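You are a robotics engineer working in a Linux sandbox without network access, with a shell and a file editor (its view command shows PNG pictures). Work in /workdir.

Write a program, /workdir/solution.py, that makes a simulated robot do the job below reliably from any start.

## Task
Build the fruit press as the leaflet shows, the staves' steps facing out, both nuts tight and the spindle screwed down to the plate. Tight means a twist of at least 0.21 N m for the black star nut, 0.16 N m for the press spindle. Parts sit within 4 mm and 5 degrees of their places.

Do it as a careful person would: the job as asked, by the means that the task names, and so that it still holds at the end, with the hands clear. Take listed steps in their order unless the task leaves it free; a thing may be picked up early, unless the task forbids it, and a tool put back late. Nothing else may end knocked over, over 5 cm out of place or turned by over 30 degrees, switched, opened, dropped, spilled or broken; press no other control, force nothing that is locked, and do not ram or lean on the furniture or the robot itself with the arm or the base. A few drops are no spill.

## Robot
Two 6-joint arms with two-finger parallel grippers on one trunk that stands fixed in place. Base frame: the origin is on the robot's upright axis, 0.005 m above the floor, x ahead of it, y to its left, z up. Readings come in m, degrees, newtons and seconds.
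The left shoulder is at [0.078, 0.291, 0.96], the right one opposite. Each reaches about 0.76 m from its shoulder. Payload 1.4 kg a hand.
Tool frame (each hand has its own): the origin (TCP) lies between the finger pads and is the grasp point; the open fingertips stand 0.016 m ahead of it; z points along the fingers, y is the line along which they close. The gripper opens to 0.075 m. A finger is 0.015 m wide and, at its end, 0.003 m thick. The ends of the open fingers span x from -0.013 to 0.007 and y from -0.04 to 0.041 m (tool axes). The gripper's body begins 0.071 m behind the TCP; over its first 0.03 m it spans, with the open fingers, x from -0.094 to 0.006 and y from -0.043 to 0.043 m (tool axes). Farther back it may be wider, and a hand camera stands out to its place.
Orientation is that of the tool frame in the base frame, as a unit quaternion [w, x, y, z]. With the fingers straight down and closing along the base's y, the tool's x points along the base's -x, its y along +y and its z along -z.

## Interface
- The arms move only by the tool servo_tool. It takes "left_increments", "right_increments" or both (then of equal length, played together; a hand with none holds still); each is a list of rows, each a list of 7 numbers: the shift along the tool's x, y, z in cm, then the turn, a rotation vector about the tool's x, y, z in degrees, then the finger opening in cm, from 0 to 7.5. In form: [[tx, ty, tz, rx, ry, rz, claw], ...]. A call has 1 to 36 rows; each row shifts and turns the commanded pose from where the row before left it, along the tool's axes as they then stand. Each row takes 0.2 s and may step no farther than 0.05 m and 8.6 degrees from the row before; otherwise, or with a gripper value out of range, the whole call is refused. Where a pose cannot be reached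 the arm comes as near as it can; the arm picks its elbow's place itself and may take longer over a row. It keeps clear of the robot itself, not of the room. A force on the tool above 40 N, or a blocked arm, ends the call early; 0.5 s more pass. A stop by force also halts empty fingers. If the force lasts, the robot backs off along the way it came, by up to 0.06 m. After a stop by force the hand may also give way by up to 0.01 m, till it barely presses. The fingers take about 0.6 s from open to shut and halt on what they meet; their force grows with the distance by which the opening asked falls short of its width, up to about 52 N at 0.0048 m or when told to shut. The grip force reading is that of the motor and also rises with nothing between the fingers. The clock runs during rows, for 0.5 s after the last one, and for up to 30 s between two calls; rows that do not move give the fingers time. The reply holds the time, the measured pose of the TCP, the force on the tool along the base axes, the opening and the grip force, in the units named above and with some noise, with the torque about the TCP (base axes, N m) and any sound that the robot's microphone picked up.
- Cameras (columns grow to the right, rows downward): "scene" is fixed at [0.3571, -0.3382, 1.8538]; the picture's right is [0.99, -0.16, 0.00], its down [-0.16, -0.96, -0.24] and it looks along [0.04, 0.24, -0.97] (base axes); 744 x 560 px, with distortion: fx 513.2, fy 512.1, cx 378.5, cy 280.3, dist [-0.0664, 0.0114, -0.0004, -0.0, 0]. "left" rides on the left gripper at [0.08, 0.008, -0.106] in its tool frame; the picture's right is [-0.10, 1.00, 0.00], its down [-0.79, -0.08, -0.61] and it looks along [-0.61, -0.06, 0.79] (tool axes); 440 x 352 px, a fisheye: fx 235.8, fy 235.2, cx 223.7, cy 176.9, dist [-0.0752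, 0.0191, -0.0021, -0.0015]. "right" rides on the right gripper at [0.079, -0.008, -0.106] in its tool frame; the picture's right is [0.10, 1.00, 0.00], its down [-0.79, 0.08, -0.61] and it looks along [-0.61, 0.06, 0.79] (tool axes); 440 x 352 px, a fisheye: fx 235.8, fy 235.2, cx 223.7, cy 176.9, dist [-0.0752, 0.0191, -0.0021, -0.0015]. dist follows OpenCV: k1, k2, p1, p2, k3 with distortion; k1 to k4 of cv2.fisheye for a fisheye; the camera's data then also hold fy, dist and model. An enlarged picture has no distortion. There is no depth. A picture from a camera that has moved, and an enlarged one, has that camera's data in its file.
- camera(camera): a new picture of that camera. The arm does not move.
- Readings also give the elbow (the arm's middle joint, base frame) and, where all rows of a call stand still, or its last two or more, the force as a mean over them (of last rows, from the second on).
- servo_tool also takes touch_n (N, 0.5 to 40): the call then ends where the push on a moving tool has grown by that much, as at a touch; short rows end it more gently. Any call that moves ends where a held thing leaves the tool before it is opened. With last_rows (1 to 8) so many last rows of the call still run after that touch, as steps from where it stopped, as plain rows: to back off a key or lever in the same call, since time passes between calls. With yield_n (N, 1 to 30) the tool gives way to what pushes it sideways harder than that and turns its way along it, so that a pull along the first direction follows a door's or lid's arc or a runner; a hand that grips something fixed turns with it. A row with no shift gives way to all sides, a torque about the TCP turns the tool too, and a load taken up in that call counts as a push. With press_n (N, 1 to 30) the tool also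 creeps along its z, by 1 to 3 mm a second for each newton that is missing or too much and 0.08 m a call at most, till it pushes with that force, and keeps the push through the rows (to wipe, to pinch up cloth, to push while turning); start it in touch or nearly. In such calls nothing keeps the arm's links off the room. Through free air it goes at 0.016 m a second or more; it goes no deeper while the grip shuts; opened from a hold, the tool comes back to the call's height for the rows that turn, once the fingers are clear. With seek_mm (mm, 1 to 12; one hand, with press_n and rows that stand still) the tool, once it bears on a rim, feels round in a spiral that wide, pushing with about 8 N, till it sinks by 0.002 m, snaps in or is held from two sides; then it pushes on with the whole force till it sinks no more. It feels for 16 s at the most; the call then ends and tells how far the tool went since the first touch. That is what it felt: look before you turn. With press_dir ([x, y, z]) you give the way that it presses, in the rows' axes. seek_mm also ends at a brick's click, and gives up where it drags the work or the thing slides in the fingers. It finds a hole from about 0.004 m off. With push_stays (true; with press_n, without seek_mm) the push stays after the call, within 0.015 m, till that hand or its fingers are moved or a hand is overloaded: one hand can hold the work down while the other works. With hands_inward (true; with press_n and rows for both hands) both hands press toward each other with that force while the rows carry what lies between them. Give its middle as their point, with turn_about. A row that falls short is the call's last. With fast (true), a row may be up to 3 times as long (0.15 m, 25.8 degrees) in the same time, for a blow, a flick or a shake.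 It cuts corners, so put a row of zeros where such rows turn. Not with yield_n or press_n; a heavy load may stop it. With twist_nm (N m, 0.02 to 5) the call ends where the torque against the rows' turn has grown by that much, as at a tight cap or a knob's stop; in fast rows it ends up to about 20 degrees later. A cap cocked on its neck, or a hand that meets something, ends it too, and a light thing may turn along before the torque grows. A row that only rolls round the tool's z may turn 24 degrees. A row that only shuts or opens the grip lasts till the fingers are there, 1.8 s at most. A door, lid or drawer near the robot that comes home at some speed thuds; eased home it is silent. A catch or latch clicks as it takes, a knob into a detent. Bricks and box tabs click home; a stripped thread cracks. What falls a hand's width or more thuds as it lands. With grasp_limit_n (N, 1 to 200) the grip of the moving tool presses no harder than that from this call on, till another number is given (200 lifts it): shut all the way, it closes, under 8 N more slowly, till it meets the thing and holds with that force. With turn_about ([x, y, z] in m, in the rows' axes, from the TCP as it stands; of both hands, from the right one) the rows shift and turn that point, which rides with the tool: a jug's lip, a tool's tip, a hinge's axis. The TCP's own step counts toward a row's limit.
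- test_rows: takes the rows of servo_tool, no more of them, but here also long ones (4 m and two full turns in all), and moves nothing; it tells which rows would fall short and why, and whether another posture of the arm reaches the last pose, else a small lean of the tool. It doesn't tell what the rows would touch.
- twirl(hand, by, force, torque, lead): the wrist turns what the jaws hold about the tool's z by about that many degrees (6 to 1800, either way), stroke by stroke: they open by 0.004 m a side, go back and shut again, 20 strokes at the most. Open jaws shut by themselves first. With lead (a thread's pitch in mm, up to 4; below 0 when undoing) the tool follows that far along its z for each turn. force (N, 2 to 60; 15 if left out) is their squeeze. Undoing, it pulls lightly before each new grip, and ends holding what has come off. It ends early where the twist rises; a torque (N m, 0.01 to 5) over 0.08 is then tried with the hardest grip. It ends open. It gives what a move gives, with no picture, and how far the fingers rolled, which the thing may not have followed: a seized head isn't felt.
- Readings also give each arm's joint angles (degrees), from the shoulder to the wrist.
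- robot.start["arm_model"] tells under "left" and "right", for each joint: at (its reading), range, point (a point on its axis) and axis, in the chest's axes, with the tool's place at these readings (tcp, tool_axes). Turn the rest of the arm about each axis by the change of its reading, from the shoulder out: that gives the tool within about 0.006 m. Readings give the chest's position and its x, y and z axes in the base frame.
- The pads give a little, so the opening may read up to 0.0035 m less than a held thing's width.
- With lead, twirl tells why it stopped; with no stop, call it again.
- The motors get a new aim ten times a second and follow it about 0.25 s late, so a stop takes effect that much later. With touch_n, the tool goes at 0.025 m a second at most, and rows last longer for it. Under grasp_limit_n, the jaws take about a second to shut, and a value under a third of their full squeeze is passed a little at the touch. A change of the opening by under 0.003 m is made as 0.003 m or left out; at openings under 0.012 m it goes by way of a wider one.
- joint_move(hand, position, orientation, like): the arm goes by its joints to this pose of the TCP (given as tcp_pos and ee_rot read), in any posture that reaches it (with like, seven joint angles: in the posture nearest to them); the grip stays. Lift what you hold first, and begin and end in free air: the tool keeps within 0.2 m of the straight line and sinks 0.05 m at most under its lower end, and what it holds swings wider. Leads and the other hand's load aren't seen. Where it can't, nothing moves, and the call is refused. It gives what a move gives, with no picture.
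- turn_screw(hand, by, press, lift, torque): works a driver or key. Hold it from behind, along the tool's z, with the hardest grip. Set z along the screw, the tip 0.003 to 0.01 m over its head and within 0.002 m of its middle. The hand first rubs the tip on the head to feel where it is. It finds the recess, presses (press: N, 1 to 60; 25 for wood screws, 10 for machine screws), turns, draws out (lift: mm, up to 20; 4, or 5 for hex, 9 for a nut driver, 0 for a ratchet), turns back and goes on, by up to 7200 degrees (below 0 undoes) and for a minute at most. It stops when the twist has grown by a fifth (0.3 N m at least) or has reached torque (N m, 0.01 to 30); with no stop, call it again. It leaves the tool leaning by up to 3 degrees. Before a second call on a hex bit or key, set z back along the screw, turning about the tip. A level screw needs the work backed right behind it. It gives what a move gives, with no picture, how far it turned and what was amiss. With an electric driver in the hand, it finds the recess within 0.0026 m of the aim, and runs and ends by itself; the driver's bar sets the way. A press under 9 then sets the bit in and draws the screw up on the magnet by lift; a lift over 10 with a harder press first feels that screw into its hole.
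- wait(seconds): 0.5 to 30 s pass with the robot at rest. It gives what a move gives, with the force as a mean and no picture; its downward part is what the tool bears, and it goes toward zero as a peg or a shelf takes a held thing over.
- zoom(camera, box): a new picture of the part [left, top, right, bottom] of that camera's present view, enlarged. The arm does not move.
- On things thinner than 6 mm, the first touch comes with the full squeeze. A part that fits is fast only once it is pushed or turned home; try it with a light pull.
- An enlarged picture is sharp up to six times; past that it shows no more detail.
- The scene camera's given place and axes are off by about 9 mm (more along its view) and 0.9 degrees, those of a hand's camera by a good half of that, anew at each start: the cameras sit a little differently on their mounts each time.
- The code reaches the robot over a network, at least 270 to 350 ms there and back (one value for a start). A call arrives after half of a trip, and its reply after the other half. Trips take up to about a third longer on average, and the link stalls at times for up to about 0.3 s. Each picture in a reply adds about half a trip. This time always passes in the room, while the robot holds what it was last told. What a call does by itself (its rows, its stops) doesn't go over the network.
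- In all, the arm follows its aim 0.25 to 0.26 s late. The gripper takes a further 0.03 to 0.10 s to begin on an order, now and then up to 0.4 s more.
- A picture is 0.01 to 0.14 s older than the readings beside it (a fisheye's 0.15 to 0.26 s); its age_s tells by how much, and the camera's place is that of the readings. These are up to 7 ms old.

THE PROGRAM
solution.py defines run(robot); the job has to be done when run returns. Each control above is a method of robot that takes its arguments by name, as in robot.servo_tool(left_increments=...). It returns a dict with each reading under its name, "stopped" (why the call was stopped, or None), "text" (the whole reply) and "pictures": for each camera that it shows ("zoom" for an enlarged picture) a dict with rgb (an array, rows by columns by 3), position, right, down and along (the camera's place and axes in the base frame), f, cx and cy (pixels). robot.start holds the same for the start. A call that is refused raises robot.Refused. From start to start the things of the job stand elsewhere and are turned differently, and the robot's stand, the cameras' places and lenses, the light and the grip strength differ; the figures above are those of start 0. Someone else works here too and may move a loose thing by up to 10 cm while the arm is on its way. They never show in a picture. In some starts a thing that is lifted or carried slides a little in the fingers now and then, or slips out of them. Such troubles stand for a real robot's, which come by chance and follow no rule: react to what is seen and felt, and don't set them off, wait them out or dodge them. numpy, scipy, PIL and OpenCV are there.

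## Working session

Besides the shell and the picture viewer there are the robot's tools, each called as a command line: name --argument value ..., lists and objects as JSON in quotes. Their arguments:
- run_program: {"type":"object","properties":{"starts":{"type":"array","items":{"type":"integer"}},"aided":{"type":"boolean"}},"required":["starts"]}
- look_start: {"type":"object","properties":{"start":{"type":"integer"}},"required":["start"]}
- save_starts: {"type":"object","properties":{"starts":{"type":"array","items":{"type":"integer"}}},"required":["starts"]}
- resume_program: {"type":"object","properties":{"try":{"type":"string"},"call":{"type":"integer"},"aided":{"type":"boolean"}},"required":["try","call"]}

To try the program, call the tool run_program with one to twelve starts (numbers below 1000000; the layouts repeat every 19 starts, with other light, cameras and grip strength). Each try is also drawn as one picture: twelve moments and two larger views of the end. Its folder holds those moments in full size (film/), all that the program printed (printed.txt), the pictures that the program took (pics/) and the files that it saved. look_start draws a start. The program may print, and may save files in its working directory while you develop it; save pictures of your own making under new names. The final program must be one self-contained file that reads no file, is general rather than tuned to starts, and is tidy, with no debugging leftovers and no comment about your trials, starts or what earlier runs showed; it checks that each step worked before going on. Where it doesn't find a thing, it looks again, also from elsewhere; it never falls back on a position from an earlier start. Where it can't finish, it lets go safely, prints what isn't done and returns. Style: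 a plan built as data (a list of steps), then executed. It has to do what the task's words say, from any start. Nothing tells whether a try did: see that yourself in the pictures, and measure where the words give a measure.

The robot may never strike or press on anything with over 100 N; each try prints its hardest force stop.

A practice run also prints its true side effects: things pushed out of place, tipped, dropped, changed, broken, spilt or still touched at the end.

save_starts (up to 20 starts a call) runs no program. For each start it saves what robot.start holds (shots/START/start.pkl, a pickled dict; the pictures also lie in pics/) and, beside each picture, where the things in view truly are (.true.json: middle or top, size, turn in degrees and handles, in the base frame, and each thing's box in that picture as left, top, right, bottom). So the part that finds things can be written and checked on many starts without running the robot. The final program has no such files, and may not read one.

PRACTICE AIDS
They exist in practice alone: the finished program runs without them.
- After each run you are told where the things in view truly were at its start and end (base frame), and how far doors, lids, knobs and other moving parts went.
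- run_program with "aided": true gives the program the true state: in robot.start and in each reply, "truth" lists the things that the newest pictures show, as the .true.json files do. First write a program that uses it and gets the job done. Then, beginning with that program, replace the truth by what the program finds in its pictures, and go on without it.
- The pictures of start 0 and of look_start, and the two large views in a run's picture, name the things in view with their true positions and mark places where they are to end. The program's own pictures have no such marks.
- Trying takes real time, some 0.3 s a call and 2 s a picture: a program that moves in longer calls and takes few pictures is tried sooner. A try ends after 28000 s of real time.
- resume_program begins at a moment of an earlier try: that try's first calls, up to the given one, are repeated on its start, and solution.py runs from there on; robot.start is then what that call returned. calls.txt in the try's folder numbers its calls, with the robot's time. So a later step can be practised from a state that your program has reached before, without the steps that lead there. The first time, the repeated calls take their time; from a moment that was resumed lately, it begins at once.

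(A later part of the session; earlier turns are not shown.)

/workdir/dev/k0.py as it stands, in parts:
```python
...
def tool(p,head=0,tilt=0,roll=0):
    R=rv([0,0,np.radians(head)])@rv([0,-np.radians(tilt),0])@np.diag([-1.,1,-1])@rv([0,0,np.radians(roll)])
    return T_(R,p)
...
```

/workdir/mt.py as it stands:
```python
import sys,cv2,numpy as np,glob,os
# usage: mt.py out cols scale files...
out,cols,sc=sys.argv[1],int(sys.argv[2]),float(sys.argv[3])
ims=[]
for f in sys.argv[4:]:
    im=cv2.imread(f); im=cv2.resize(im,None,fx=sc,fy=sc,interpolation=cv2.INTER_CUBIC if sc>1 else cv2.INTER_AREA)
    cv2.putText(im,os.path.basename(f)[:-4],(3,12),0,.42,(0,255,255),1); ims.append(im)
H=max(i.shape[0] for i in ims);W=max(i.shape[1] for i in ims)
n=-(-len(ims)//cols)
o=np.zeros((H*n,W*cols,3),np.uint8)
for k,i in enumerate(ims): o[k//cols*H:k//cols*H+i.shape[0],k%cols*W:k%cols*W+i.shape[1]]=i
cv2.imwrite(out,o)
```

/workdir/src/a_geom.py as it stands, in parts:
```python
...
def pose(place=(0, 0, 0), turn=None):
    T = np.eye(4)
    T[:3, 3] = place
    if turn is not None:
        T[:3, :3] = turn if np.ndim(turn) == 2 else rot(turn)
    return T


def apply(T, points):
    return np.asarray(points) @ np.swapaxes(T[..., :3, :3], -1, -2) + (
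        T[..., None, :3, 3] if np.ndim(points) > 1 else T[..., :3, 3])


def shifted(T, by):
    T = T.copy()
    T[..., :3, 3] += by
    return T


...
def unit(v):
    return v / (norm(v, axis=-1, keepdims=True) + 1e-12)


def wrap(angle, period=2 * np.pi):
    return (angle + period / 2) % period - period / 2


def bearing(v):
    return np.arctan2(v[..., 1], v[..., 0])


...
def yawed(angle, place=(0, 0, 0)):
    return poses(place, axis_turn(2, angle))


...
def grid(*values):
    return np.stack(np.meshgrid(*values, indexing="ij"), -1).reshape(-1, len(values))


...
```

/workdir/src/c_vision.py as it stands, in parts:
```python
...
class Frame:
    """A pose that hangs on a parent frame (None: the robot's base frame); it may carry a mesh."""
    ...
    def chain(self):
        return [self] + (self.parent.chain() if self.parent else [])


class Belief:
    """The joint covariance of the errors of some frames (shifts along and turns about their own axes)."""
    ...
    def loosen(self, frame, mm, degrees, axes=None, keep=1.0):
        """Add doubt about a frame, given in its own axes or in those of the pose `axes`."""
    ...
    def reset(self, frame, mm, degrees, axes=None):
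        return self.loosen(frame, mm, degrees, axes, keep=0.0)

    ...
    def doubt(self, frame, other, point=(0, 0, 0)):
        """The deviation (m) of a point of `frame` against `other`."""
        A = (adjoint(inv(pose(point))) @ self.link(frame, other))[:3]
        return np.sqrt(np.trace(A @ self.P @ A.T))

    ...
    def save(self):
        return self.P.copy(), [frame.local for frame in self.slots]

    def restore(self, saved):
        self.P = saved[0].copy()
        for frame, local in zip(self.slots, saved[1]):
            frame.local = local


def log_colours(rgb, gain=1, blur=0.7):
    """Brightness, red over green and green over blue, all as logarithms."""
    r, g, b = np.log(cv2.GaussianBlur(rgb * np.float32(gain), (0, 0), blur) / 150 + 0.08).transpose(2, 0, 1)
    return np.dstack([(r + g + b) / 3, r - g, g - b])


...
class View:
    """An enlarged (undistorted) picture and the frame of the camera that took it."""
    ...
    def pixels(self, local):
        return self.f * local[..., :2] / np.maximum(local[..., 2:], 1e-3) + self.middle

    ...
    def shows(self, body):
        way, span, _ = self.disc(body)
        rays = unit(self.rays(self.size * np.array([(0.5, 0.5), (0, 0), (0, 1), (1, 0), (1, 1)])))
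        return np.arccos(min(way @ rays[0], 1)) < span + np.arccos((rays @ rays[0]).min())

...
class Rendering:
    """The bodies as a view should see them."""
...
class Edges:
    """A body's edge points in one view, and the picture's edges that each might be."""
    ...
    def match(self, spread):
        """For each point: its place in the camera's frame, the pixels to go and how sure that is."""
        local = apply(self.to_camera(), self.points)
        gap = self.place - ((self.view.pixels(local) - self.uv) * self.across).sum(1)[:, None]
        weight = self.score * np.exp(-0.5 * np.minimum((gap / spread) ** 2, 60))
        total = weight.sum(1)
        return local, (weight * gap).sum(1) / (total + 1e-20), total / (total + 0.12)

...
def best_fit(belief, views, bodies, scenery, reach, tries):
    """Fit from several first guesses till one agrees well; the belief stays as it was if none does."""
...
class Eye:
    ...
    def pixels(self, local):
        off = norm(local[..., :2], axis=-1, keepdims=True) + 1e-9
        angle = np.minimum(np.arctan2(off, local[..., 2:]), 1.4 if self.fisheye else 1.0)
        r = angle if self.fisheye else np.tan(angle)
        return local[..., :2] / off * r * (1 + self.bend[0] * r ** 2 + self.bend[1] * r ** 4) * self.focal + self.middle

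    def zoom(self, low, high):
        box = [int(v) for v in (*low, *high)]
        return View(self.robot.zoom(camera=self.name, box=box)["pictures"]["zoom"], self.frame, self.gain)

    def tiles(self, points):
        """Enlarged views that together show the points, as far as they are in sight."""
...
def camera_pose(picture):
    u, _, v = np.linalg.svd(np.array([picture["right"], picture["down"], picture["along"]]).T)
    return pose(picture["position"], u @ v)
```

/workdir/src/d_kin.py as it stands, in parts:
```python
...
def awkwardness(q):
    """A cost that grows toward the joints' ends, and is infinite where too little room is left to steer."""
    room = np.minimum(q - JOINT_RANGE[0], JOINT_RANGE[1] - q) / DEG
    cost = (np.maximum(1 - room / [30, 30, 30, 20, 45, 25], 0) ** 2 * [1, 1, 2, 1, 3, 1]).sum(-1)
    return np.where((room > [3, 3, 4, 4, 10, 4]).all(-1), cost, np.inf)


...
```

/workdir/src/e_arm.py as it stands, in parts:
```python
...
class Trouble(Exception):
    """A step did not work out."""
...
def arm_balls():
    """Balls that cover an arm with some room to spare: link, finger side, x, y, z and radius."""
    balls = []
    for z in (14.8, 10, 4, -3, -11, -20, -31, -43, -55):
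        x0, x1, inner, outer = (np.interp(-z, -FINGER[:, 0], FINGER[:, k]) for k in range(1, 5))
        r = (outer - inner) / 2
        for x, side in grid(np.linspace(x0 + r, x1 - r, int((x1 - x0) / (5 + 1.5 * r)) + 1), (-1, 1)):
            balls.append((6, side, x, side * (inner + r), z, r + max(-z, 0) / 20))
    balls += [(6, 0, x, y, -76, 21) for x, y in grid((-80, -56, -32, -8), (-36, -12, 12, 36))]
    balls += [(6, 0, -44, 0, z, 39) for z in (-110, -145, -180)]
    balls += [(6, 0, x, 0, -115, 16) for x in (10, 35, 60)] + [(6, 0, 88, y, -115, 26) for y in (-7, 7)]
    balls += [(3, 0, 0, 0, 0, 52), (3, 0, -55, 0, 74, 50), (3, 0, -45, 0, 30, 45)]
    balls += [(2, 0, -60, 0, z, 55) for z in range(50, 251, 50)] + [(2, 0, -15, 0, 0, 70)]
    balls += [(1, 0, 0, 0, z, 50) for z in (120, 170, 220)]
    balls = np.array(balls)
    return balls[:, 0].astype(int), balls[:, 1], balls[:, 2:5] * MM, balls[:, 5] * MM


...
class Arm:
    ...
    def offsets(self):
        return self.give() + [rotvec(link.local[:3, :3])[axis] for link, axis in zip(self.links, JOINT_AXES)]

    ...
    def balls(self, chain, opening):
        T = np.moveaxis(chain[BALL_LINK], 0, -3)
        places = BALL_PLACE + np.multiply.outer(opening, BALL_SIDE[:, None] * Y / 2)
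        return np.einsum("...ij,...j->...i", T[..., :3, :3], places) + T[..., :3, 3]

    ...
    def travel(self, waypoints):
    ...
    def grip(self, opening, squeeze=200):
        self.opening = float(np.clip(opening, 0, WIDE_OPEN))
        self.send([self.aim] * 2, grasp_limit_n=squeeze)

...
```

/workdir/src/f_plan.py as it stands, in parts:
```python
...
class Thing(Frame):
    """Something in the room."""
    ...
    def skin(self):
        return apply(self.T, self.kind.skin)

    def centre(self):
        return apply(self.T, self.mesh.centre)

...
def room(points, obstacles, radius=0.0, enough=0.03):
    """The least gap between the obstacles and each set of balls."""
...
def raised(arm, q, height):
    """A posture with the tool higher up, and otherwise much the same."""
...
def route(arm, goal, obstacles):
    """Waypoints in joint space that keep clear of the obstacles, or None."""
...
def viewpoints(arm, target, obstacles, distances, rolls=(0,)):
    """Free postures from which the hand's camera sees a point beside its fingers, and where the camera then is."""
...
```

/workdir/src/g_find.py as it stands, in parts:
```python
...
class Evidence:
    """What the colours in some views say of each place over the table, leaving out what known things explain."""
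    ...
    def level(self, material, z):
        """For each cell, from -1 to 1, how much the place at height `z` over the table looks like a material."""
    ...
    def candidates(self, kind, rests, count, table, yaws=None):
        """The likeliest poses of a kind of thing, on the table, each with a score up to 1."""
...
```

```bash
cd /workdir && cat > src/h_world.py <<'EOF'


# ---------------------------------------------------------------- what is known of the room

PARK = {hand: np.array([65 * side, -22, 100, 70, 0, 0]) * DEG for hand, side in zip(HANDS, (1, -1))}
STOCK = [(RACK, 1), (BAR, 1), (PLATE, 1), (HOLDER, 1), (BLACK_HOOP, 1), (STAVE, 8), (CUP, 1), (STEEL_HOOP, 1),
         (SPINDLE, 1), (NUT, 2)]


class World:
    """The arms, cameras and things, with one joint belief about where they all are."""

    def __init__(self, robot):
        self.robot, self.belief = robot, Belief()
        self.arms = [Arm(robot, hand, self.belief) for hand in HANDS]
        self.eye = Eye(robot, "scene", Frame(camera_pose(robot.start["pictures"]["scene"])))
        self.belief.loosen(self.eye.frame, (7, 7, 14), 0.7)
        self.level = Frame(pose(0.74 * Z))
        self.things = [Thing(TRUNK, pose(), None)]
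        self.table = self.base = None

    def loose(self, kind):
        return [thing for thing in self.things if thing.kind is kind and thing.parent is self.level]

    def other(self, arm):
        return self.arms[arm is self.arms[0]]

    def obstacles(self, arm):
        return [thing for thing in self.things if thing is not arm.held]

    def move(self, arm, q):
        """Bring an arm to a posture, parking the other one first if it is in the way."""
        other = self.other(arm)
        way = route(arm, q, [*self.obstacles(arm), other])
        if way is None and norm(other.q - PARK[other.hand]) > 0.1 and q is not PARK[arm.hand]:
            self.move(other, PARK[other.hand])
            way = route(arm, q, [*self.obstacles(arm), other])
        if way is None:
            raise Trouble(f"the {arm.hand} arm finds no free way")
        arm.travel(way)

    def park(self):
        for arm in sorted(self.arms, key=lambda arm: -arm.tool.T[2, 3]):
            if norm(arm.q - PARK[arm.hand]) > 0.1:
                self.move(arm, PARK[arm.hand])

    def pictures(self, eyes, points, margin=0.012):
        views = [view for view in (eye.at(points, margin) for eye in eyes) if view]
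        for view in views:
            view.blockers = [body for arm in self.arms for body in arm.bodies]
        return views

    def frozen(self, views):
        """Make views independent of the arms' further moves."""
        blockers = [Frame(inv(self.level.T) @ body.T, self.level, body.mesh) for arm in self.arms for body in arm.bodies]
        for view in views:
            view.camera, view.blockers = Frame(inv(self.level.T) @ view.camera.T, self.level), blockers
        return views

    def look(self, eyes, bodies, reach=0.006, tries=1, points=None):
        """Take pictures of some things and update the belief; gives how well the worst of them agrees."""
        points = np.vstack([body.skin() for body in bodies]) if points is None else points
        return best_fit(self.belief, self.pictures(eyes, points, 0.006 + reach), bodies, self.things, reach, tries)

    def peer(self, target, arms, distance, avoid=()):
        """Bring the camera of the handiest arm to where it sees a point, away from earlier viewpoints."""
        options = []
        for arm in arms:
            for q, place in zip(*viewpoints(arm, target, self.obstacles(arm), distance * np.array([1, 1.3, 1.7]))):
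                again = sum(np.exp(-norm(unit(place - target) - unit(old - target)) ** 2 / 0.3) for old in avoid)
                options.append((awkwardness(q) + 4 * norm(place - target) + 0.2 * norm(q - arm.q) + 3 * again, arm, q, place))
        options.sort(key=lambda option: option[0])
        for _, arm, q, place in options:
            line = target + np.linspace(0.14, 0.4, 20)[:, None] * unit(place - target)
            if room(line, self.things) > 0.02:
                with contextlib.suppress(Trouble):
                    self.move(arm, q)
                    return arm
        return None

    def work_area(self):
        return apply(self.table.T, grid(np.linspace(-0.37, 0.15, 14), np.linspace(-0.62, 0.62, 32), [0.0, 0.09]))

    def find_base(self):
        for arm in self.arms:
            arm.travel([raised(arm, arm.q, 0.1), PARK[arm.hand]])
        evidence = Evidence([self.eye.zoom((0, 0), self.eye.size)], self.level.T[2, 3])
        table, before, best = evidence.table(), self.belief.save(), (0, None)
        self.base = Thing(BASE, self.level.T, self.level)
        guesses = [guess for start in range(0, 360, 90)
                   for guess in evidence.candidates(BASE, [UPRIGHT], 2, table, (start + np.arange(0, 90, 7.5)) * DEG)]
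        for _, T in sorted(guesses, key=lambda guess: -guess[0]):
            self.level.local = T
            self.belief.reset(self.level, (15, 15, 12), (0, 0, 5))
            before = self.belief.save()
            quality = self.look([self.eye], [self.base], 0.025, 2)
            best = max(best, (quality, self.belief.save()), key=lambda option: option[0])
            self.belief.restore(before)
            if quality > GOOD_FIT:
                break
        if best[0] < POOR_FIT:
            raise Trouble("the press's base is nowhere to be seen")
        self.belief.restore(best[1])
        self.table = Thing(BENCH, shifted(table, (self.level.T - table)[2, 3] * Z), self.level)
        self.things += [self.base, self.table]
        views = self.frozen(evidence.views)
        yaws = bearing(table[:3, 0]) + np.arange(-130, -49, 5) * DEG
        guesses = [shifted(T, (self.level.T - T)[2, 3] * Z) for _, T in evidence.candidates(LEAFLET, [UPRIGHT], 3, table, yaws)]
        self.leaflet = max((self.try_pose(LEAFLET, T, views, 0.04) for T in guesses), key=lambda option: option[0].quality)[1]
        self.things.append(self.leaflet)

    def try_pose(self, kind, T, views, reach, tilt=0.0):
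        """Fit a supposed thing to frozen views, leaving the belief alone."""
        thing, belief = Thing(kind, T, self.level), Belief()
        turn = min(reach / kind.mesh.radius / DEG, 25)
        belief.loosen(thing, (reach / MM, reach / MM, tilt), (tilt, tilt, turn), pose(thing.centre()))
        for view in views:
            belief.loosen(view.camera, 0, 0.05 / norm(view.camera.T[:3, 3] - T[:3, 3]))
        return fit(belief, views, [thing], self.things, reach, 160)[thing], thing

    def calibrate(self, arm):
        """Learn where a hand's camera sits and how far the joints' readings are off; gives views of the table."""
        for opening, reach in ((WIDE_OPEN, 0.014), (0.025, 0.004), (WIDE_OPEN, 0.003)):
            arm.grip(opening)
            tips = np.vstack([apply(finger.T, finger.mesh.points[:24]) for finger in arm.fingers])
            best_fit(self.belief, [arm.eye.at(tips, 0.01)], arm.fingers, [], reach, 4)
        target, seen, views = apply(self.base.T, (0, -0.01, 0.07)), [], []
        for attempt in range(10):
            q, place = viewpoints(arm, target, self.things, (0.33, 0.42, 0.52), (-50, 0, 50) if seen else (0,))
            high = arm.balls(arm.chain(q), WIDE_OPEN)[..., 2].min(1) > self.base.T[2, 3] + (0.24 if len(seen) > 2 else 0.28)
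            q, place = q[high], place[high]
            fresh = cdist(q * [1.5, 1, 1, 1.5, 1.5, 0.6], np.array(seen) * [1.5, 1, 1, 1.5, 1.5, 0.6]).min(1) if seen else -np.abs(q[:, 4:]).sum(1)
            self.move(arm, q[np.argmax(fresh - awkwardness(q) - 2 * norm(place - target, axis=1))])
            seen.append(arm.q)
            reach = np.clip(2 * self.belief.doubt(self.base, arm.eye.frame), 0.006, 0.05)
            quality = self.look([arm.eye], [self.base], reach, 8)
            LOG("  cal", arm.hand, arm.q / DEG, reach / MM, quality, arm.offsets() / DEG)  # DEV
            if attempt > 2 and quality > POOR_FIT:
                views.append(self.frozen(arm.eye.tiles(self.work_area())))
            if len(views) == 3:
                return sum(views, [])
        raise Trouble(f"the {arm.hand} hand's camera does not recognise the base")

    def survey(self):
        self.find_base()
        views = []
        for arm in self.arms:
            views += self.calibrate(arm)
            side = np.sign((inv(self.table.T) @ arm.root.T)[1, 3] - (inv(self.table.T) @ self.other(arm).root.T)[1, 3])
            target = apply(self.table.T, (-0.22, (inv(self.table.T) @ self.base.T)[1, 3] + 0.3 * side, 0.03))
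            if self.peer(target, [arm], 0.42):
                views += self.frozen(arm.eye.tiles(self.work_area()))
            self.park()
        self.look([self.eye], [self.base])
        views += self.frozen(self.eye.tiles(self.work_area()))
        return views
EOF
cat > dev/harness.py <<'EOF'
"""development runner: builds module `press` from src, logs, saves checkpoints"""
import sys,os,types,glob,pickle,time,traceback,shutil
for k in ('OMP_NUM_THREADS','OPENBLAS_NUM_THREADS'): os.environ[k]='1'
import numpy as np, cv2
cv2.setNumThreads(1)
np.set_printoptions(precision=2,suppress=True,linewidth=220)
S={'calls':0,'time':0,'out':None,'fits':0,'truth':None,'robot':None,'pics':True,'t0':time.time()}
def LOG(*a):
    print(f"[{S['calls']} {S['time']:.0f}]",*[round(float(x),3) if isinstance(x,float) else x for x in a],file=S['out'],flush=True)
def overlay(view,found=None,size=420,bodies=None):
    sc=size/max(view.size)
    im=cv2.resize(view.rgb[:,:,::-1],None,fx=sc,fy=sc,interpolation=cv2.INTER_CUBIC)
    if bodies is not None:
        R=P.Rendering(view,[b for b in dict.fromkeys([*bodies,*view.blockers]) if view.shows(b)]); found=[(P.Edges(R,b,4,500),0,0) for b in bodies if b in R.placed]
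    for e,*_ in found:
        if e.view is not view or not len(e.points): continue
        l,g,b=e.match(1.5); uv=(view.pixels(l)+.5)*sc-.5
        for p,w in zip(np.clip(uv,-9,9999),b): cv2.circle(im,(int(p[0]*16),int(p[1]*16)),10,(255,255,0) if w>.5 else (255,0,255),-1,cv2.LINE_AA,4)
    return im
def sheet(ims,cols,name):
    H=max(i.shape[0] for i in ims);W=max(i.shape[1] for i in ims);n=-(-len(ims)//cols)
    o=np.zeros((H*n,W*min(cols,len(ims)),3),np.uint8)
    for k,i in enumerate(ims): o[k//cols*H:k//cols*H+i.shape[0],k%cols*W:k%cols*W+i.shape[1]]=i
    cv2.imwrite(name,o)
def DEBUG_FIT(views,found):
    S['last']=views,found
    if S['pics'] and S['out'] and views and not hasattr(views[0],'old') and sys._getframe(2).f_code.co_name!='try_pose':
        S['fits']+=1; sheet([overlay(v,found) for v in views],4,f"o/{S['calls']:04d}_{S['fits']%1000:03d}.jpg")
def build(src='/workdir/src'):
    global P
    P=types.ModuleType('press'); sys.modules['press']=P
    P.__dict__.update(LOG=LOG,DEBUG_FIT=DEBUG_FIT,CHECKPOINT=checkpoint,COMPARE=compare)
    for f in sorted(glob.glob(src+'/[a-z]_*.py')): exec(compile(open(f).read(),f,'exec'),P.__dict__)
    P.View.__getstate__=lambda v:{**v.__dict__,'colour':None}
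    def back(v,d): v.__dict__.update(d); v.colour=P.log_colours(v.rgb,v.gain)
    P.View.__setstate__=back
    init=P.View.__init__
    def init2(v,picture,camera,gain): init(v,picture,camera,gain); v.gain=gain
    P.View.__init__=init2
    return P
def shared():
    d={'robot':S['robot'],'grip':P.GRIPPER_MESH}
    for k,v in P.__dict__.items():
        if isinstance(v,P.Kind): d[k]=v; d[k+'.mesh']=v.mesh
    for i,m in enumerate(P.FINGER_MESHES+P.LINK_MESHES[:4]): d[f'm{i}']=m
    return d
def dump(obj,name):
    ids={id(v):k for k,v in shared().items() if v is not None}
    class W(pickle.Pickler):
        def persistent_id(s,o): return ids.get(id(o))
    with open(name,'wb') as f: W(f).dump(obj)
def load(name):
    d=shared()
    class R(pickle.Unpickler):
        def persistent_load(s,k): return d[k]
    return R(open(name,'rb')).load()
def checkpoint(world,tag,extra=None):
    if S['out']: dump((world,extra,S['calls']),f"ck/{S['calls']:04d}_{S['time']:.1f}_{tag}.pkl"); LOG('CHECKPOINT',tag,'real',round(time.time()-S['t0']),'cpu',round(time.process_time()))
NAMES={'base':'press base','cup':'cup','stave':'stave','black hoop':'black hoop','steel hoop':'steel hoop','plate':'plate','crossbar':'crossbar','nut':'nut','spindle':'spindle'}
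def compare(world,things,truth=None,log=LOG):
    """belief against the truth, both taken relative to the base"""
    truth=truth or S['truth']
    if not truth: return
    b=[t for t in truth if 'press base' in t['name']]
    if b: S['base']=b[0]
    b=S['base']; W=world.base.T; yaw=P.bearing(W[:3,0])
    M=P.yawed(yaw,[*b['centre'][:2],b['foot_top_z'][0]])@P.pose([0,.0298,0])@P.inv(W); out=[]
    for th in things:
        c=[t for t in truth if NAMES.get(th.kind.name,'?') in t['name']]
        if not c: continue
        p=P.apply(M,th.centre()); t=min(c,key=lambda t:P.norm(p-t['centre']))
        e=(p-t['centre'])*1e3,P.wrap(P.bearing(th.T[:3,0])/P.DEG-t['yaw'],360/th.kind.turns)
        log('  truth',th.kind.name,e[0].round(1),'yaw',round(e[1],1),'tilt',round(np.degrees(np.arccos(min(th.T[2,2],1))),1),t['tilt'],'true z',round(1e3*(t['foot_top_z'][0]-b['foot_top_z'][0]))); out.append((th,t,*e))
    return out
class Spy:
    def __init__(s,robot): s._r=robot; s.start=robot.start; s.Refused=robot.Refused; S['truth']=robot.start.get('truth'); S['time']=robot.start.get('time_s',0)
    def __getattr__(s,name):
        def call(**k):
            try: r=getattr(s._r,name)(**k)
            except s.Refused as e: LOG('REFUSED',name,e); raise
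            S['calls']+=1; S['time']=r.get('time_s',S['time']); S['truth']=r.pop('truth',S['truth']); S['reply']=r
            if 'left_width' in r:
                extra=[l for l in r['text'].split('\n') if not l.startswith(('left','right','chest','time_s'))]
                if extra or r['stopped']: LOG('  !!',name,r['stopped'],extra)
            return r
        return call
def begin(robot,src='/workdir/src'):
    for d in ('o','ck'): os.makedirs(d,exist_ok=True)
    shutil.copytree(src,'src',dirs_exist_ok=True)
    S['out']=open('log.txt','w'); S['robot']=Spy(robot); return build(os.path.abspath('src')),S['robot']
def resume(name):
    world,extra,S['calls']=load(name); return world,extra
EOF
cat > solution.py <<'EOF'
import sys;sys.path.append('/workdir/dev')
import harness as H
def run(robot):
    P,r=H.begin(robot)
    w=P.World(r)
    views=w.survey()
    H.checkpoint(w,'survey',views)
EOF
```

```text
(no output)
```

run_program --starts '[0,4]' --aided true

```text
start 0: the program crashed; ended at 20 s after 10 calls; force stops 0; side effects: none; picture: runs/013_start0/film.png
truly, at the start (base frame, m): fruit press base middle [0.561, -0.039, 0.839], turned -84.0 degrees; white juice cup middle [0.406, -0.288, 0.752], turned 168.0 degrees; oak stave middle [0.403, 0.362, 0.783], turned 146.0 degrees; oak stave middle [0.39, 0.087, 0.783], turned 12.0 degrees; oak stave middle [0.331, 0.073, 0.783], turned -130.0 degrees; oak stave middle [0.322, 0.203, 0.783], turned 155.0 degrees; oak stave middle [0.534, 0.353, 0.783], turned -41.0 degrees; oak stave middle [0.493, 0.198, 0.783], turned 101.0 degrees; oak stave middle [0.403, 0.036, 0.783], turned -81.0 degrees; oak stave middle [0.317, 0.252, 0.783], turned 161.0 degrees; wide black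 hoop middle [0.594, 0.218, 0.743], turned -90.0 degrees; narrow steel hoop middle [0.665, -0.31, 0.743], turned -81.0 degrees; oak pressing plate middle [0.509, -0.286, 0.783], turned 98.0 degrees; red crossbar middle [0.592, -0.483, 0.746], turned 177.0 degrees; black star nut middle [0.381, -0.16, 0.743], turned -113.0 degrees; black star nut middle [0.374, -0.089, 0.743], turned 11.0 degrees
truly, at the end (base frame, m): fruit press base middle [0.561, -0.039, 0.839], turned -84.0 degrees; white juice cup middle [0.406, -0.288, 0.752], turned 168.0 degrees; oak stave middle [0.403, 0.362, 0.783], turned 146.0 degrees; oak stave middle [0.39, 0.087, 0.783], turned 12.0 degrees; oak stave middle [0.331, 0.073, 0.783], turned -130.0 degrees; oak stave middle [0.322, 0.203, 0.783], turned 155.0 degrees; oak stave middle [0.534, 0.353, 0.783], turned -41.0 degrees; oak stave middle [0.493, 0.198, 0.783], turned 101.0 degrees; oak stave middle [0.403, 0.036, 0.783], turned -81.0 degrees; oak stave middle [0.317, 0.252, 0.783], turned 161.0 degrees; wide black hoop middle [0.594, 0.218, 0.743], turned -90.0 degrees; narrow steel hoop middle [0.665, -0.31, 0.743], turned -81.0 degrees; oak pressing plate middle [0.509, -0.286, 0.783], turned 98.0 degrees; red crossbar middle [0.592, -0.483, 0.746], turned 177.0 degrees; black star nut middle [0.381, -0.16, 0.743], turned -113.0 degrees; black star nut middle [0.374, -0.089, 0.743], turned 11.0 degrees
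Traceback (most recent call last):
  File "solution.py", line 6, in run
    views=w.survey()
  File "/workdir/runs/013_start0/src/h_world.py", line 148, in survey
    views += self.calibrate(arm)
             ~~~~~~~~~~~~~~^^^^^
  File "/workdir/runs/013_start0/src/h_world.py", line 133, in calibrate
    self.move(arm, q[np.argmax(fresh - awkwardness(q) - 2 * norm(place - target, axis=1))])
                     ~~~~~~~~~^^^^^^^^^^^^^^^^^^^^^^^^^^^^^^^^^^^^^^^^^^^^^^^^^^^^^^^^^^^
ValueError: attempt to get argmax of an empty sequence

start 4: the program crashed; ended at 21 s after 10 calls; force stops 0; side effects: none; picture: runs/013_start4/film.png
truly, at the start (base frame, m): fruit press base middle [0.564, -0.092, 0.839], turned -95.0 degrees; white juice cup middle [0.367, -0.203, 0.752], turned 69.0 degrees; oak stave middle [0.452, 0.278, 0.791], turned 85.0 degrees; oak stave middle [0.554, 0.28, 0.783], turned 77.0 degrees; oak stave middle [0.385, 0.168, 0.783], turned -147.0 degrees; oak stave middle [0.376, 0.289, 0.783], turned 121.0 degrees; oak stave middle [0.387, 0.223, 0.783], turned 28.0 degrees; oak stave middle [0.587, 0.354, 0.783], turned -89.0 degrees; oak stave middle [0.422, 0.366, 0.783], turned -166.0 degrees; oak stave middle [0.357, 0.009, 0.783], turned -35.0 degrees; wide black hoop middle [0.628, 0.147, 0.743], turned -1.0 degrees; narrow steel hoop middle [0.722, -0.429, 0.743], turned 76.0 degrees; oak pressing plate middle [0.439, -0.323, 0.783], turned -93.0 degrees; red crossbar middle [0.337, -0.376, 0.746], turned 89.0 degrees; black star nut middle [0.407, 0.057, 0.743], turned 51.0 degrees; black star nut middle [0.38, -0.094, 0.743], turned 51.0 degrees
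truly, at the end (base frame, m): fruit press base middle [0.564, -0.092, 0.839], turned -95.0 degrees; white juice cup middle [0.367, -0.203, 0.752], turned 69.0 degrees; oak stave middle [0.452, 0.278, 0.791], turned 85.0 degrees; oak stave middle [0.385, 0.168, 0.783], turned -147.0 degrees; oak stave middle [0.376, 0.289, 0.783], turned 121.0 degrees; oak stave middle [0.387, 0.223, 0.783], turned 28.0 degrees; oak stave middle [0.587, 0.354, 0.783], turned -89.0 degrees; oak stave middle [0.422, 0.366, 0.783], turned -166.0 degrees; oak stave middle [0.357, 0.009, 0.783], turned -35.0 degrees; wide black hoop middle [0.628, 0.147, 0.743], turned -1.0 degrees; narrow steel hoop middle [0.722, -0.429, 0.743], turned 76.0 degrees; oak pressing plate middle [0.439, -0.323, 0.783], turned -93.0 degrees; red crossbar middle [0.337, -0.376, 0.746], turned 89.0 degrees; black star nut middle [0.407, 0.057, 0.743], turned 51.0 degrees; black star nut middle [0.38, -0.094, 0.743], turned 51.0 degrees; press spindle middle [0.538, -0.267, 0.749], turned -122.0 degrees
Traceback (most recent call last):
  File "solution.py", line 6, in run
    views=w.survey()
  File "/workdir/runs/013_start4/src/h_world.py", line 148, in survey
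    views += self.calibrate(arm)
             ~~~~~~~~~~~~~~^^^^^
  File "/workdir/runs/013_start4/src/h_world.py", line 133, in calibrate
    self.move(arm, q[np.argmax(fresh - awkwardness(q) - 2 * norm(place - target, axis=1))])
                     ~~~~~~~~~^^^^^^^^^^^^^^^^^^^^^^^^^^^^^^^^^^^^^^^^^^^^^^^^^^^^^^^^^^^
ValueError: attempt to get argmax of an empty sequence
```

```bash
cd /workdir && cat runs/013_start0/log.txt runs/013_start4/log.txt; ls runs/013_start0/o
```

```text
[4 12]    fit 1 (0.79, 197)
[6 16]    fit 1 (0.64, 231) (0.64, 229)
[8 18]    fit 1 (0.61, 224) (0.56, 223)
[8 18]    fit 1 (0.61, 224) (0.56, 223)
[8 18]    fit 1 (0.61, 224) (0.56, 223)
[8 18]    fit 1 (0.61, 224) (0.56, 223)
[10 20]    fit 1 (0.68, 230) (0.65, 231)
[4 13]    fit 1 (0.84, 184)
[6 16]    fit 1 (0.6, 231) (0.58, 232)
[6 16]    fit 1 (0.6, 233) (0.59, 232)
[6 16]    fit 1 (0.6, 233) (0.59, 232)
[8 18]    fit 1 (0.6, 225) (0.68, 224)
[8 18]    fit 1 (0.6, 225) (0.68, 224)
[8 18]    fit 1 (0.6, 225) (0.68, 224)
[10 20]    fit 1 (0.61, 232) (0.59, 231)
[10 20]    fit 1 (0.61, 232) (0.59, 231)
[10 20]    fit 1 (0.61, 232) (0.59, 231)
0004_001.jpg
0006_002.jpg
0008_003.jpg
0008_004.jpg
0008_005.jpg
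0008_006.jpg
0010_007.jpg
```

```bash
cd /workdir && sed -i 's/for z in (120, 170, 220)\]/for z in (170, 220)]/; s/(1, 0, 0, 0, z, 50)/(1, 0, 0, 0, z, 45)/' src/e_arm.py && sed -i 's/arm.fingers, \[\], reach, 4)/arm.fingers, [], reach, 3 if reach > 0.01 else 1)/' src/h_world.py && cat > dev/off.py <<'EOF'
"""an ideal world for trying plans without the simulator"""
import sys;sys.path.append('/workdir/dev')
import harness as H, pickle, json, numpy as np, time
P=H.build(); globals().update({k:v for k,v in P.__dict__.items() if not k.startswith('__')})
def truth(s):
    T={}
    for c in ('scene','left','right'):
        for t in json.load(open(f'/workdir/shots/{s}/pics/000_{c}.true.json'))['things']: T[(t['name'],tuple(t['centre']))]=t
    return list(T.values())
class R0:
    Refused=KeyError
    def __init__(s,n): s.start=pickle.load(open(f'/workdir/shots/{n}/start.pkl','rb'))
def world(s):
    w=World(R0(s));b=[t for t in truth(s) if 'base' in t['name']][0]
    w.level.local=yawed(b['yaw']*DEG,[*b['centre'][:2],b['foot_top_z'][0]])@pose([0,.03,0]);w.base=Thing(BASE,w.level.T,w.level)
    w.table=Thing(BENCH,pose([.66,0,w.level.T[2,3]]),w.level);w.things+=[w.base,w.table];return w
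EOF
cat > dev/t.py <<'EOF'
from off import *
w=world(0)
for a in w.arms:
    t=time.time();q,p=viewpoints(a,apply(w.base.T,(0,0,.07)),w.things,(.33,.42,.52),(-50,0,50));z=a.balls(a.chain(q),.075)[...,2].min(1);print(len(q),(z>1.015).sum(),time.time()-t)
    t=time.time();print(route(a,q[3],[*w.things,w.other(a)])/DEG,time.time()-t)
EOF
python dev/t.py
```

```text
149 24 0.018573760986328125
[[-40.91  10.99  86.6   46.56 -13.79 -82.17]] 0.05633878707885742
154 28 0.01815032958984375
[[36.39 36.27 57.17 59.9  17.93 32.23]] 0.059403181076049805
```

run_program --starts '[0,4]' --aided true

```text
start 0: the program ran to its end; ended at 114 s after 67 calls; force stops 0; side effects: none; picture: runs/014_start0/film.png
truly, at the start (base frame, m): fruit press base middle [0.561, -0.039, 0.839], turned -84.0 degrees; white juice cup middle [0.406, -0.288, 0.752], turned 168.0 degrees; oak stave middle [0.403, 0.362, 0.783], turned 146.0 degrees; oak stave middle [0.39, 0.087, 0.783], turned 12.0 degrees; oak stave middle [0.331, 0.073, 0.783], turned -130.0 degrees; oak stave middle [0.322, 0.203, 0.783], turned 155.0 degrees; oak stave middle [0.534, 0.353, 0.783], turned -41.0 degrees; oak stave middle [0.493, 0.198, 0.783], turned 101.0 degrees; oak stave middle [0.403, 0.036, 0.783], turned -81.0 degrees; oak stave middle [0.317, 0.252, 0.783], turned 161.0 degrees; wide black hoop middle [0.594, 0.218, 0.743], turned -90.0 degrees; narrow steel hoop middle [0.665, -0.31, 0.743], turned -81.0 degrees; oak pressing plate middle [0.509, -0.286, 0.783], turned 98.0 degrees; red crossbar middle [0.592, -0.483, 0.746], turned 177.0 degrees; black star nut middle [0.381, -0.16, 0.743], turned -113.0 degrees; black star nut middle [0.374, -0.089, 0.743],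 turned 11.0 degrees
truly, at the end (base frame, m): fruit press base middle [0.561, -0.039, 0.839], turned -84.0 degrees; white juice cup middle [0.406, -0.288, 0.752], turned 168.0 degrees; oak stave middle [0.403, 0.362, 0.783], turned 146.0 degrees; oak stave middle [0.39, 0.087, 0.783], turned 12.0 degrees; oak stave middle [0.331, 0.073, 0.783], turned -130.0 degrees; oak stave middle [0.322, 0.203, 0.783], turned 155.0 degrees; oak stave middle [0.534, 0.353, 0.783], turned -41.0 degrees; oak stave middle [0.493, 0.198, 0.783], turned 101.0 degrees; oak stave middle [0.403, 0.036, 0.783], turned -81.0 degrees; oak stave middle [0.317, 0.252, 0.783], turned 161.0 degrees; wide black hoop middle [0.594, 0.218, 0.743], turned -90.0 degrees; narrow steel hoop middle [0.665, -0.31, 0.743], turned -81.0 degrees; oak pressing plate middle [0.509, -0.286, 0.783], turned 98.0 degrees; red crossbar middle [0.592, -0.483, 0.746], turned 177.0 degrees; black star nut middle [0.381, -0.16, 0.743], turned -113.0 degrees; black star nut middle [0.374, -0.089, 0.743], turned 11.0 degrees

start 4: the program ran to its end; ended at 123 s after 67 calls; force stops 0; side effects: none; picture: runs/014_start4/film.png
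truly, at the start (base frame, m): fruit press base middle [0.564, -0.092, 0.839], turned -95.0 degrees; white juice cup middle [0.367, -0.203, 0.752], turned 69.0 degrees; oak stave middle [0.452, 0.278, 0.791], turned 85.0 degrees; oak stave middle [0.554, 0.28, 0.783], turned 77.0 degrees; oak stave middle [0.385, 0.168, 0.783], turned -147.0 degrees; oak stave middle [0.376, 0.289, 0.783], turned 121.0 degrees; oak stave middle [0.387, 0.223, 0.783], turned 28.0 degrees; oak stave middle [0.587, 0.354, 0.783], turned -89.0 degrees; oak stave middle [0.422, 0.366, 0.783], turned -166.0 degrees; oak stave middle [0.357, 0.009, 0.783], turned -35.0 degrees; wide black hoop middle [0.628, 0.147, 0.743], turned -1.0 degrees; narrow steel hoop middle [0.722, -0.429, 0.743], turned 76.0 degrees; oak pressing plate middle [0.439, -0.323, 0.783], turned -93.0 degrees; red crossbar middle [0.337, -0.376, 0.746], turned 89.0 degrees; black star nut middle [0.407, 0.057, 0.743], turned 51.0 degrees; black star nut middle [0.38, -0.094, 0.743], turned 51.0 degrees
truly, at the end (base frame, m): fruit press base middle [0.564, -0.092, 0.839], turned -95.0 degrees; white juice cup middle [0.367, -0.203, 0.752], turned 69.0 degrees; oak stave middle [0.452, 0.278, 0.791], turned 85.0 degrees; oak stave middle [0.385, 0.168, 0.783], turned -147.0 degrees; oak stave middle [0.376, 0.289, 0.783], turned 121.0 degrees; oak stave middle [0.387, 0.223, 0.783], turned 28.0 degrees; oak stave middle [0.587, 0.354, 0.783], turned -89.0 degrees; oak stave middle [0.422, 0.366, 0.783], turned -166.0 degrees; oak stave middle [0.357, 0.009, 0.783], turned -35.0 degrees; wide black hoop middle [0.628, 0.147, 0.743], turned -1.0 degrees; narrow steel hoop middle [0.722, -0.429, 0.743], turned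 76.0 degrees; oak pressing plate middle [0.439, -0.323, 0.783], turned -93.0 degrees; red crossbar middle [0.337, -0.376, 0.746], turned 89.0 degrees; black star nut middle [0.407, 0.057, 0.743], turned 51.0 degrees; black star nut middle [0.38, -0.094, 0.743], turned 51.0 degrees; press spindle middle [0.538, -0.267, 0.749], turned -122.0 degrees
```

```bash
cd /workdir && cat runs/014_start0/log.txt runs/014_start4/log.txt; python mt.py v/a.png 5 0.75 $(ls runs/014_start4/o/*.jpg | head -20)
```

```text
[4 12]    fit 1 (0.79, 206)
[6 15]    fit 1 (0.65, 231) (0.65, 230)
[8 18]    fit 1 (0.61, 224) (0.55, 223)
[10 19]    fit 1 (0.68, 230) (0.64, 231)
[12 26]    fit 1 (0.76, 206)
[12 26]   cal left [-35.91  19.7   67.8   60.6   -2.29  -5.29] 50.0 0.762 [ 0.02  0.3   0.26 -1.94  0.22 -2.76]
[14 31]    fit 1 (0.78, 223)
[14 31]   cal left [-65.03 -12.99 112.19  46.08 -36.07 -95.  ] 15.809 0.781 [ 0.01  0.18  0.33 -2.4   0.5  -2.69]
[16 36]    fit 1 (0.78, 217)
[16 36]   cal left [  5.15   0.49 100.33  55.63  43.61  -1.53] 11.602 0.785 [ 0.    0.42  0.29 -2.96  0.03 -2.64]
[18 42]    fit 1 (0.78, 212)
[18 42]   cal left [-38.58 -30.92 126.89  37.3   -5.61  55.89] 7.751 0.781 [ 0.04  0.24  0.29 -2.76  0.31 -2.79]
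[22 47]    fit 1 (0.8, 211)
[22 47]   cal left [-18.    13.39  85.31  53.3   23.28  99.22] 6.0 0.799 [ 0.15  0.48  0.27 -2.85  0.16 -2.76]
[26 53]    fit 1 (0.76, 214)
[26 53]   cal left [-74.6   10.7   87.98  66.38 -46.5   -5.19] 6.472 0.759 [ 0.06  0.54  0.31 -3.06  0.36 -2.83]
[34 65]    fit 1 (0.58, 229) (0.66, 231)
[34 65]    fit 1 (0.57, 229) (0.66, 231)
[34 65]    fit 1 (0.57, 232) (0.54, 232)
[36 68]    fit 1 (0.64, 223) (0.68, 224)
[38 70]    fit 1 (0.55, 229) (0.67, 229)
[40 76]    fit 1 (0.76, 210)
[40 76]   cal right [25.3  11.92 78.46 58.23 -2.99 -3.78] 50.0 0.762 [-0.06  0.4   0.34 -0.99 -0.8   2.39]
[42 79]    fit 1 (0.79, 220)
[42 79]   cal right [63.99  1.09 88.88 68.39 39.2  54.1 ] 16.369 0.793 [-0.06  0.31  0.32 -1.07 -0.97  2.5 ]
[44 85]    fit 1 (0.81, 218)
[44 85]   cal right [-13.02  11.15  77.97  76.61 -40.72 -69.9 ] 9.502 0.813 [-0.27  0.19  0.33 -0.96 -0.56  2.35]
[46 89]    fit 1 (0.81, 203)
[46 89]   cal right [ 15.73 -39.11 130.57  40.69 -11.11 -70.5 ] 7.123 0.809 [-0.18 -0.06  0.37 -0.8  -0.73  2.4 ]
[50 93]    fit 1 (0.78, 209)
[50 93]   cal right [ 54.58 -30.78 126.37  43.48  29.41 -32.63] 6.0 0.782 [ 0.06 -0.    0.37 -0.85 -0.88  2.49]
[54 100]    fit 1 (0.77, 210)
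[54 100]   cal right [ -8.98 -20.6  118.1   49.11 -36.61  14.22] 6.553 0.767 [-0.1   0.05  0.33 -0.93 -0.55  2.29]
[61 110]    fit 1 (0.81, 197)
[67 110] CHECKPOINT survey real 77 cpu 5
[4 13]    fit 1 (0.84, 182)
[6 16]    fit 1 (0.61, 232) (0.58, 232)
[6 16]    fit 1 (0.61, 232) (0.58, 232)
[6 16]    fit 1 (0.61, 233) (0.58, 231)
[8 18]    fit 1 (0.59, 223) (0.67, 225)
[10 20]    fit 1 (0.6, 231) (0.6, 231)
[12 27]    fit 1 (0.76, 216)
[12 27]   cal left [-41.36  30.22  51.52  67.01  -5.53 -10.19] 50.0 0.765 [-0.17  0.36  0.32 -0.44 -0.26  3.27]
[14 31]    fit 1 (0.79, 212)
[14 31]   cal left [ -4.93  -2.62 101.89  46.73  38.92 -20.31] 13.633 0.795 [-0.24  0.39  0.28 -1.17 -0.64  3.46]
[16 35]    fit 1 (0.77, 220)
[16 35]   cal left [-50.93 -19.52 117.26  35.58 -16.21 -77.71] 10.491 0.773 [-0.39  0.33  0.3  -0.97 -0.69  3.41]
[18 43]    fit 1 (0.8, 213)
[18 43]   cal left [-24.56  15.54  82.32  49.63  20.52  86.19] 7.783 0.795 [-0.28  0.51  0.34 -1.12 -0.75  3.41]
[22 50]    fit 1 (0.8, 216)
[22 50]   cal left [-76.79  23.99  69.26  71.75 -46.58 -15.02] 7.499 0.796 [-0.22  0.58  0.29 -1.27 -0.38  3.48]
[26 57]    fit 1 (0.79, 215)
[26 57]   cal left [-46.87  19.09  75.59  52.79 -16.77 -90.72] 6.0 0.789 [-0.2   0.58  0.35 -1.11 -0.51  3.64]
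[34 70]    fit 1 (0.55, 229) (0.66, 229)
[34 70]    fit 1 (0.56, 231) (0.65, 229)
[34 70]    fit 1 (0.55, 229) (0.66, 229)
[36 72]    fit 1 (0.65, 223) (0.66, 223)
[38 74]    fit 1 (0.55, 231) (0.65, 229)
[40 80]    fit 1 (0.79, 211)
[40 80]   cal right [27.11  9.09 82.9  57.07  5.99 10.68] 50.0 0.794 [ 0.21  0.39  0.34 -1.2  -0.76  0.24]
[42 84]    fit 1 (0.82, 210)
[42 84]   cal right [-14.4   -8.98  99.91  64.31 -36.29 -51.09] 16.845 0.82 [-0.14  0.36  0.32 -1.05 -1.06  0.15]
[44 88]    fit 1 (0.81, 213)
[44 88]   cal right [ 17.5   15.45  72.16  68.39  -7.18 -87.42] 8.027 0.81 [-0.06  0.48  0.34 -1.07 -1.23  0.23]
[46 95]    fit 1 (0.76, 220)
[46 95]   cal right [ 73.83 -17.   125.5   49.72  53.2   63.49] 9.055 0.759 [-0.11  0.53  0.32 -1.2  -1.44  0.09]
[50 101]    fit 1 (0.81, 214)
[50 101]   cal right [ 39.51 -41.4  131.26  43.5   18.92 -42.73] 6.0 0.811 [-0.21  0.15  0.43 -1.11 -1.39 -0.17]
[54 109]    fit 1 (0.81, 218)
[54 109]   cal right [  2.22 -38.32 129.42  44.01 -19.2   40.19] 6.142 0.806 [-0.11  0.39  0.43 -1.15 -1.05 -0.18]
[61 119]    fit 1 (0.84, 199)
[67 119] CHECKPOINT survey real 85 cpu 5
```

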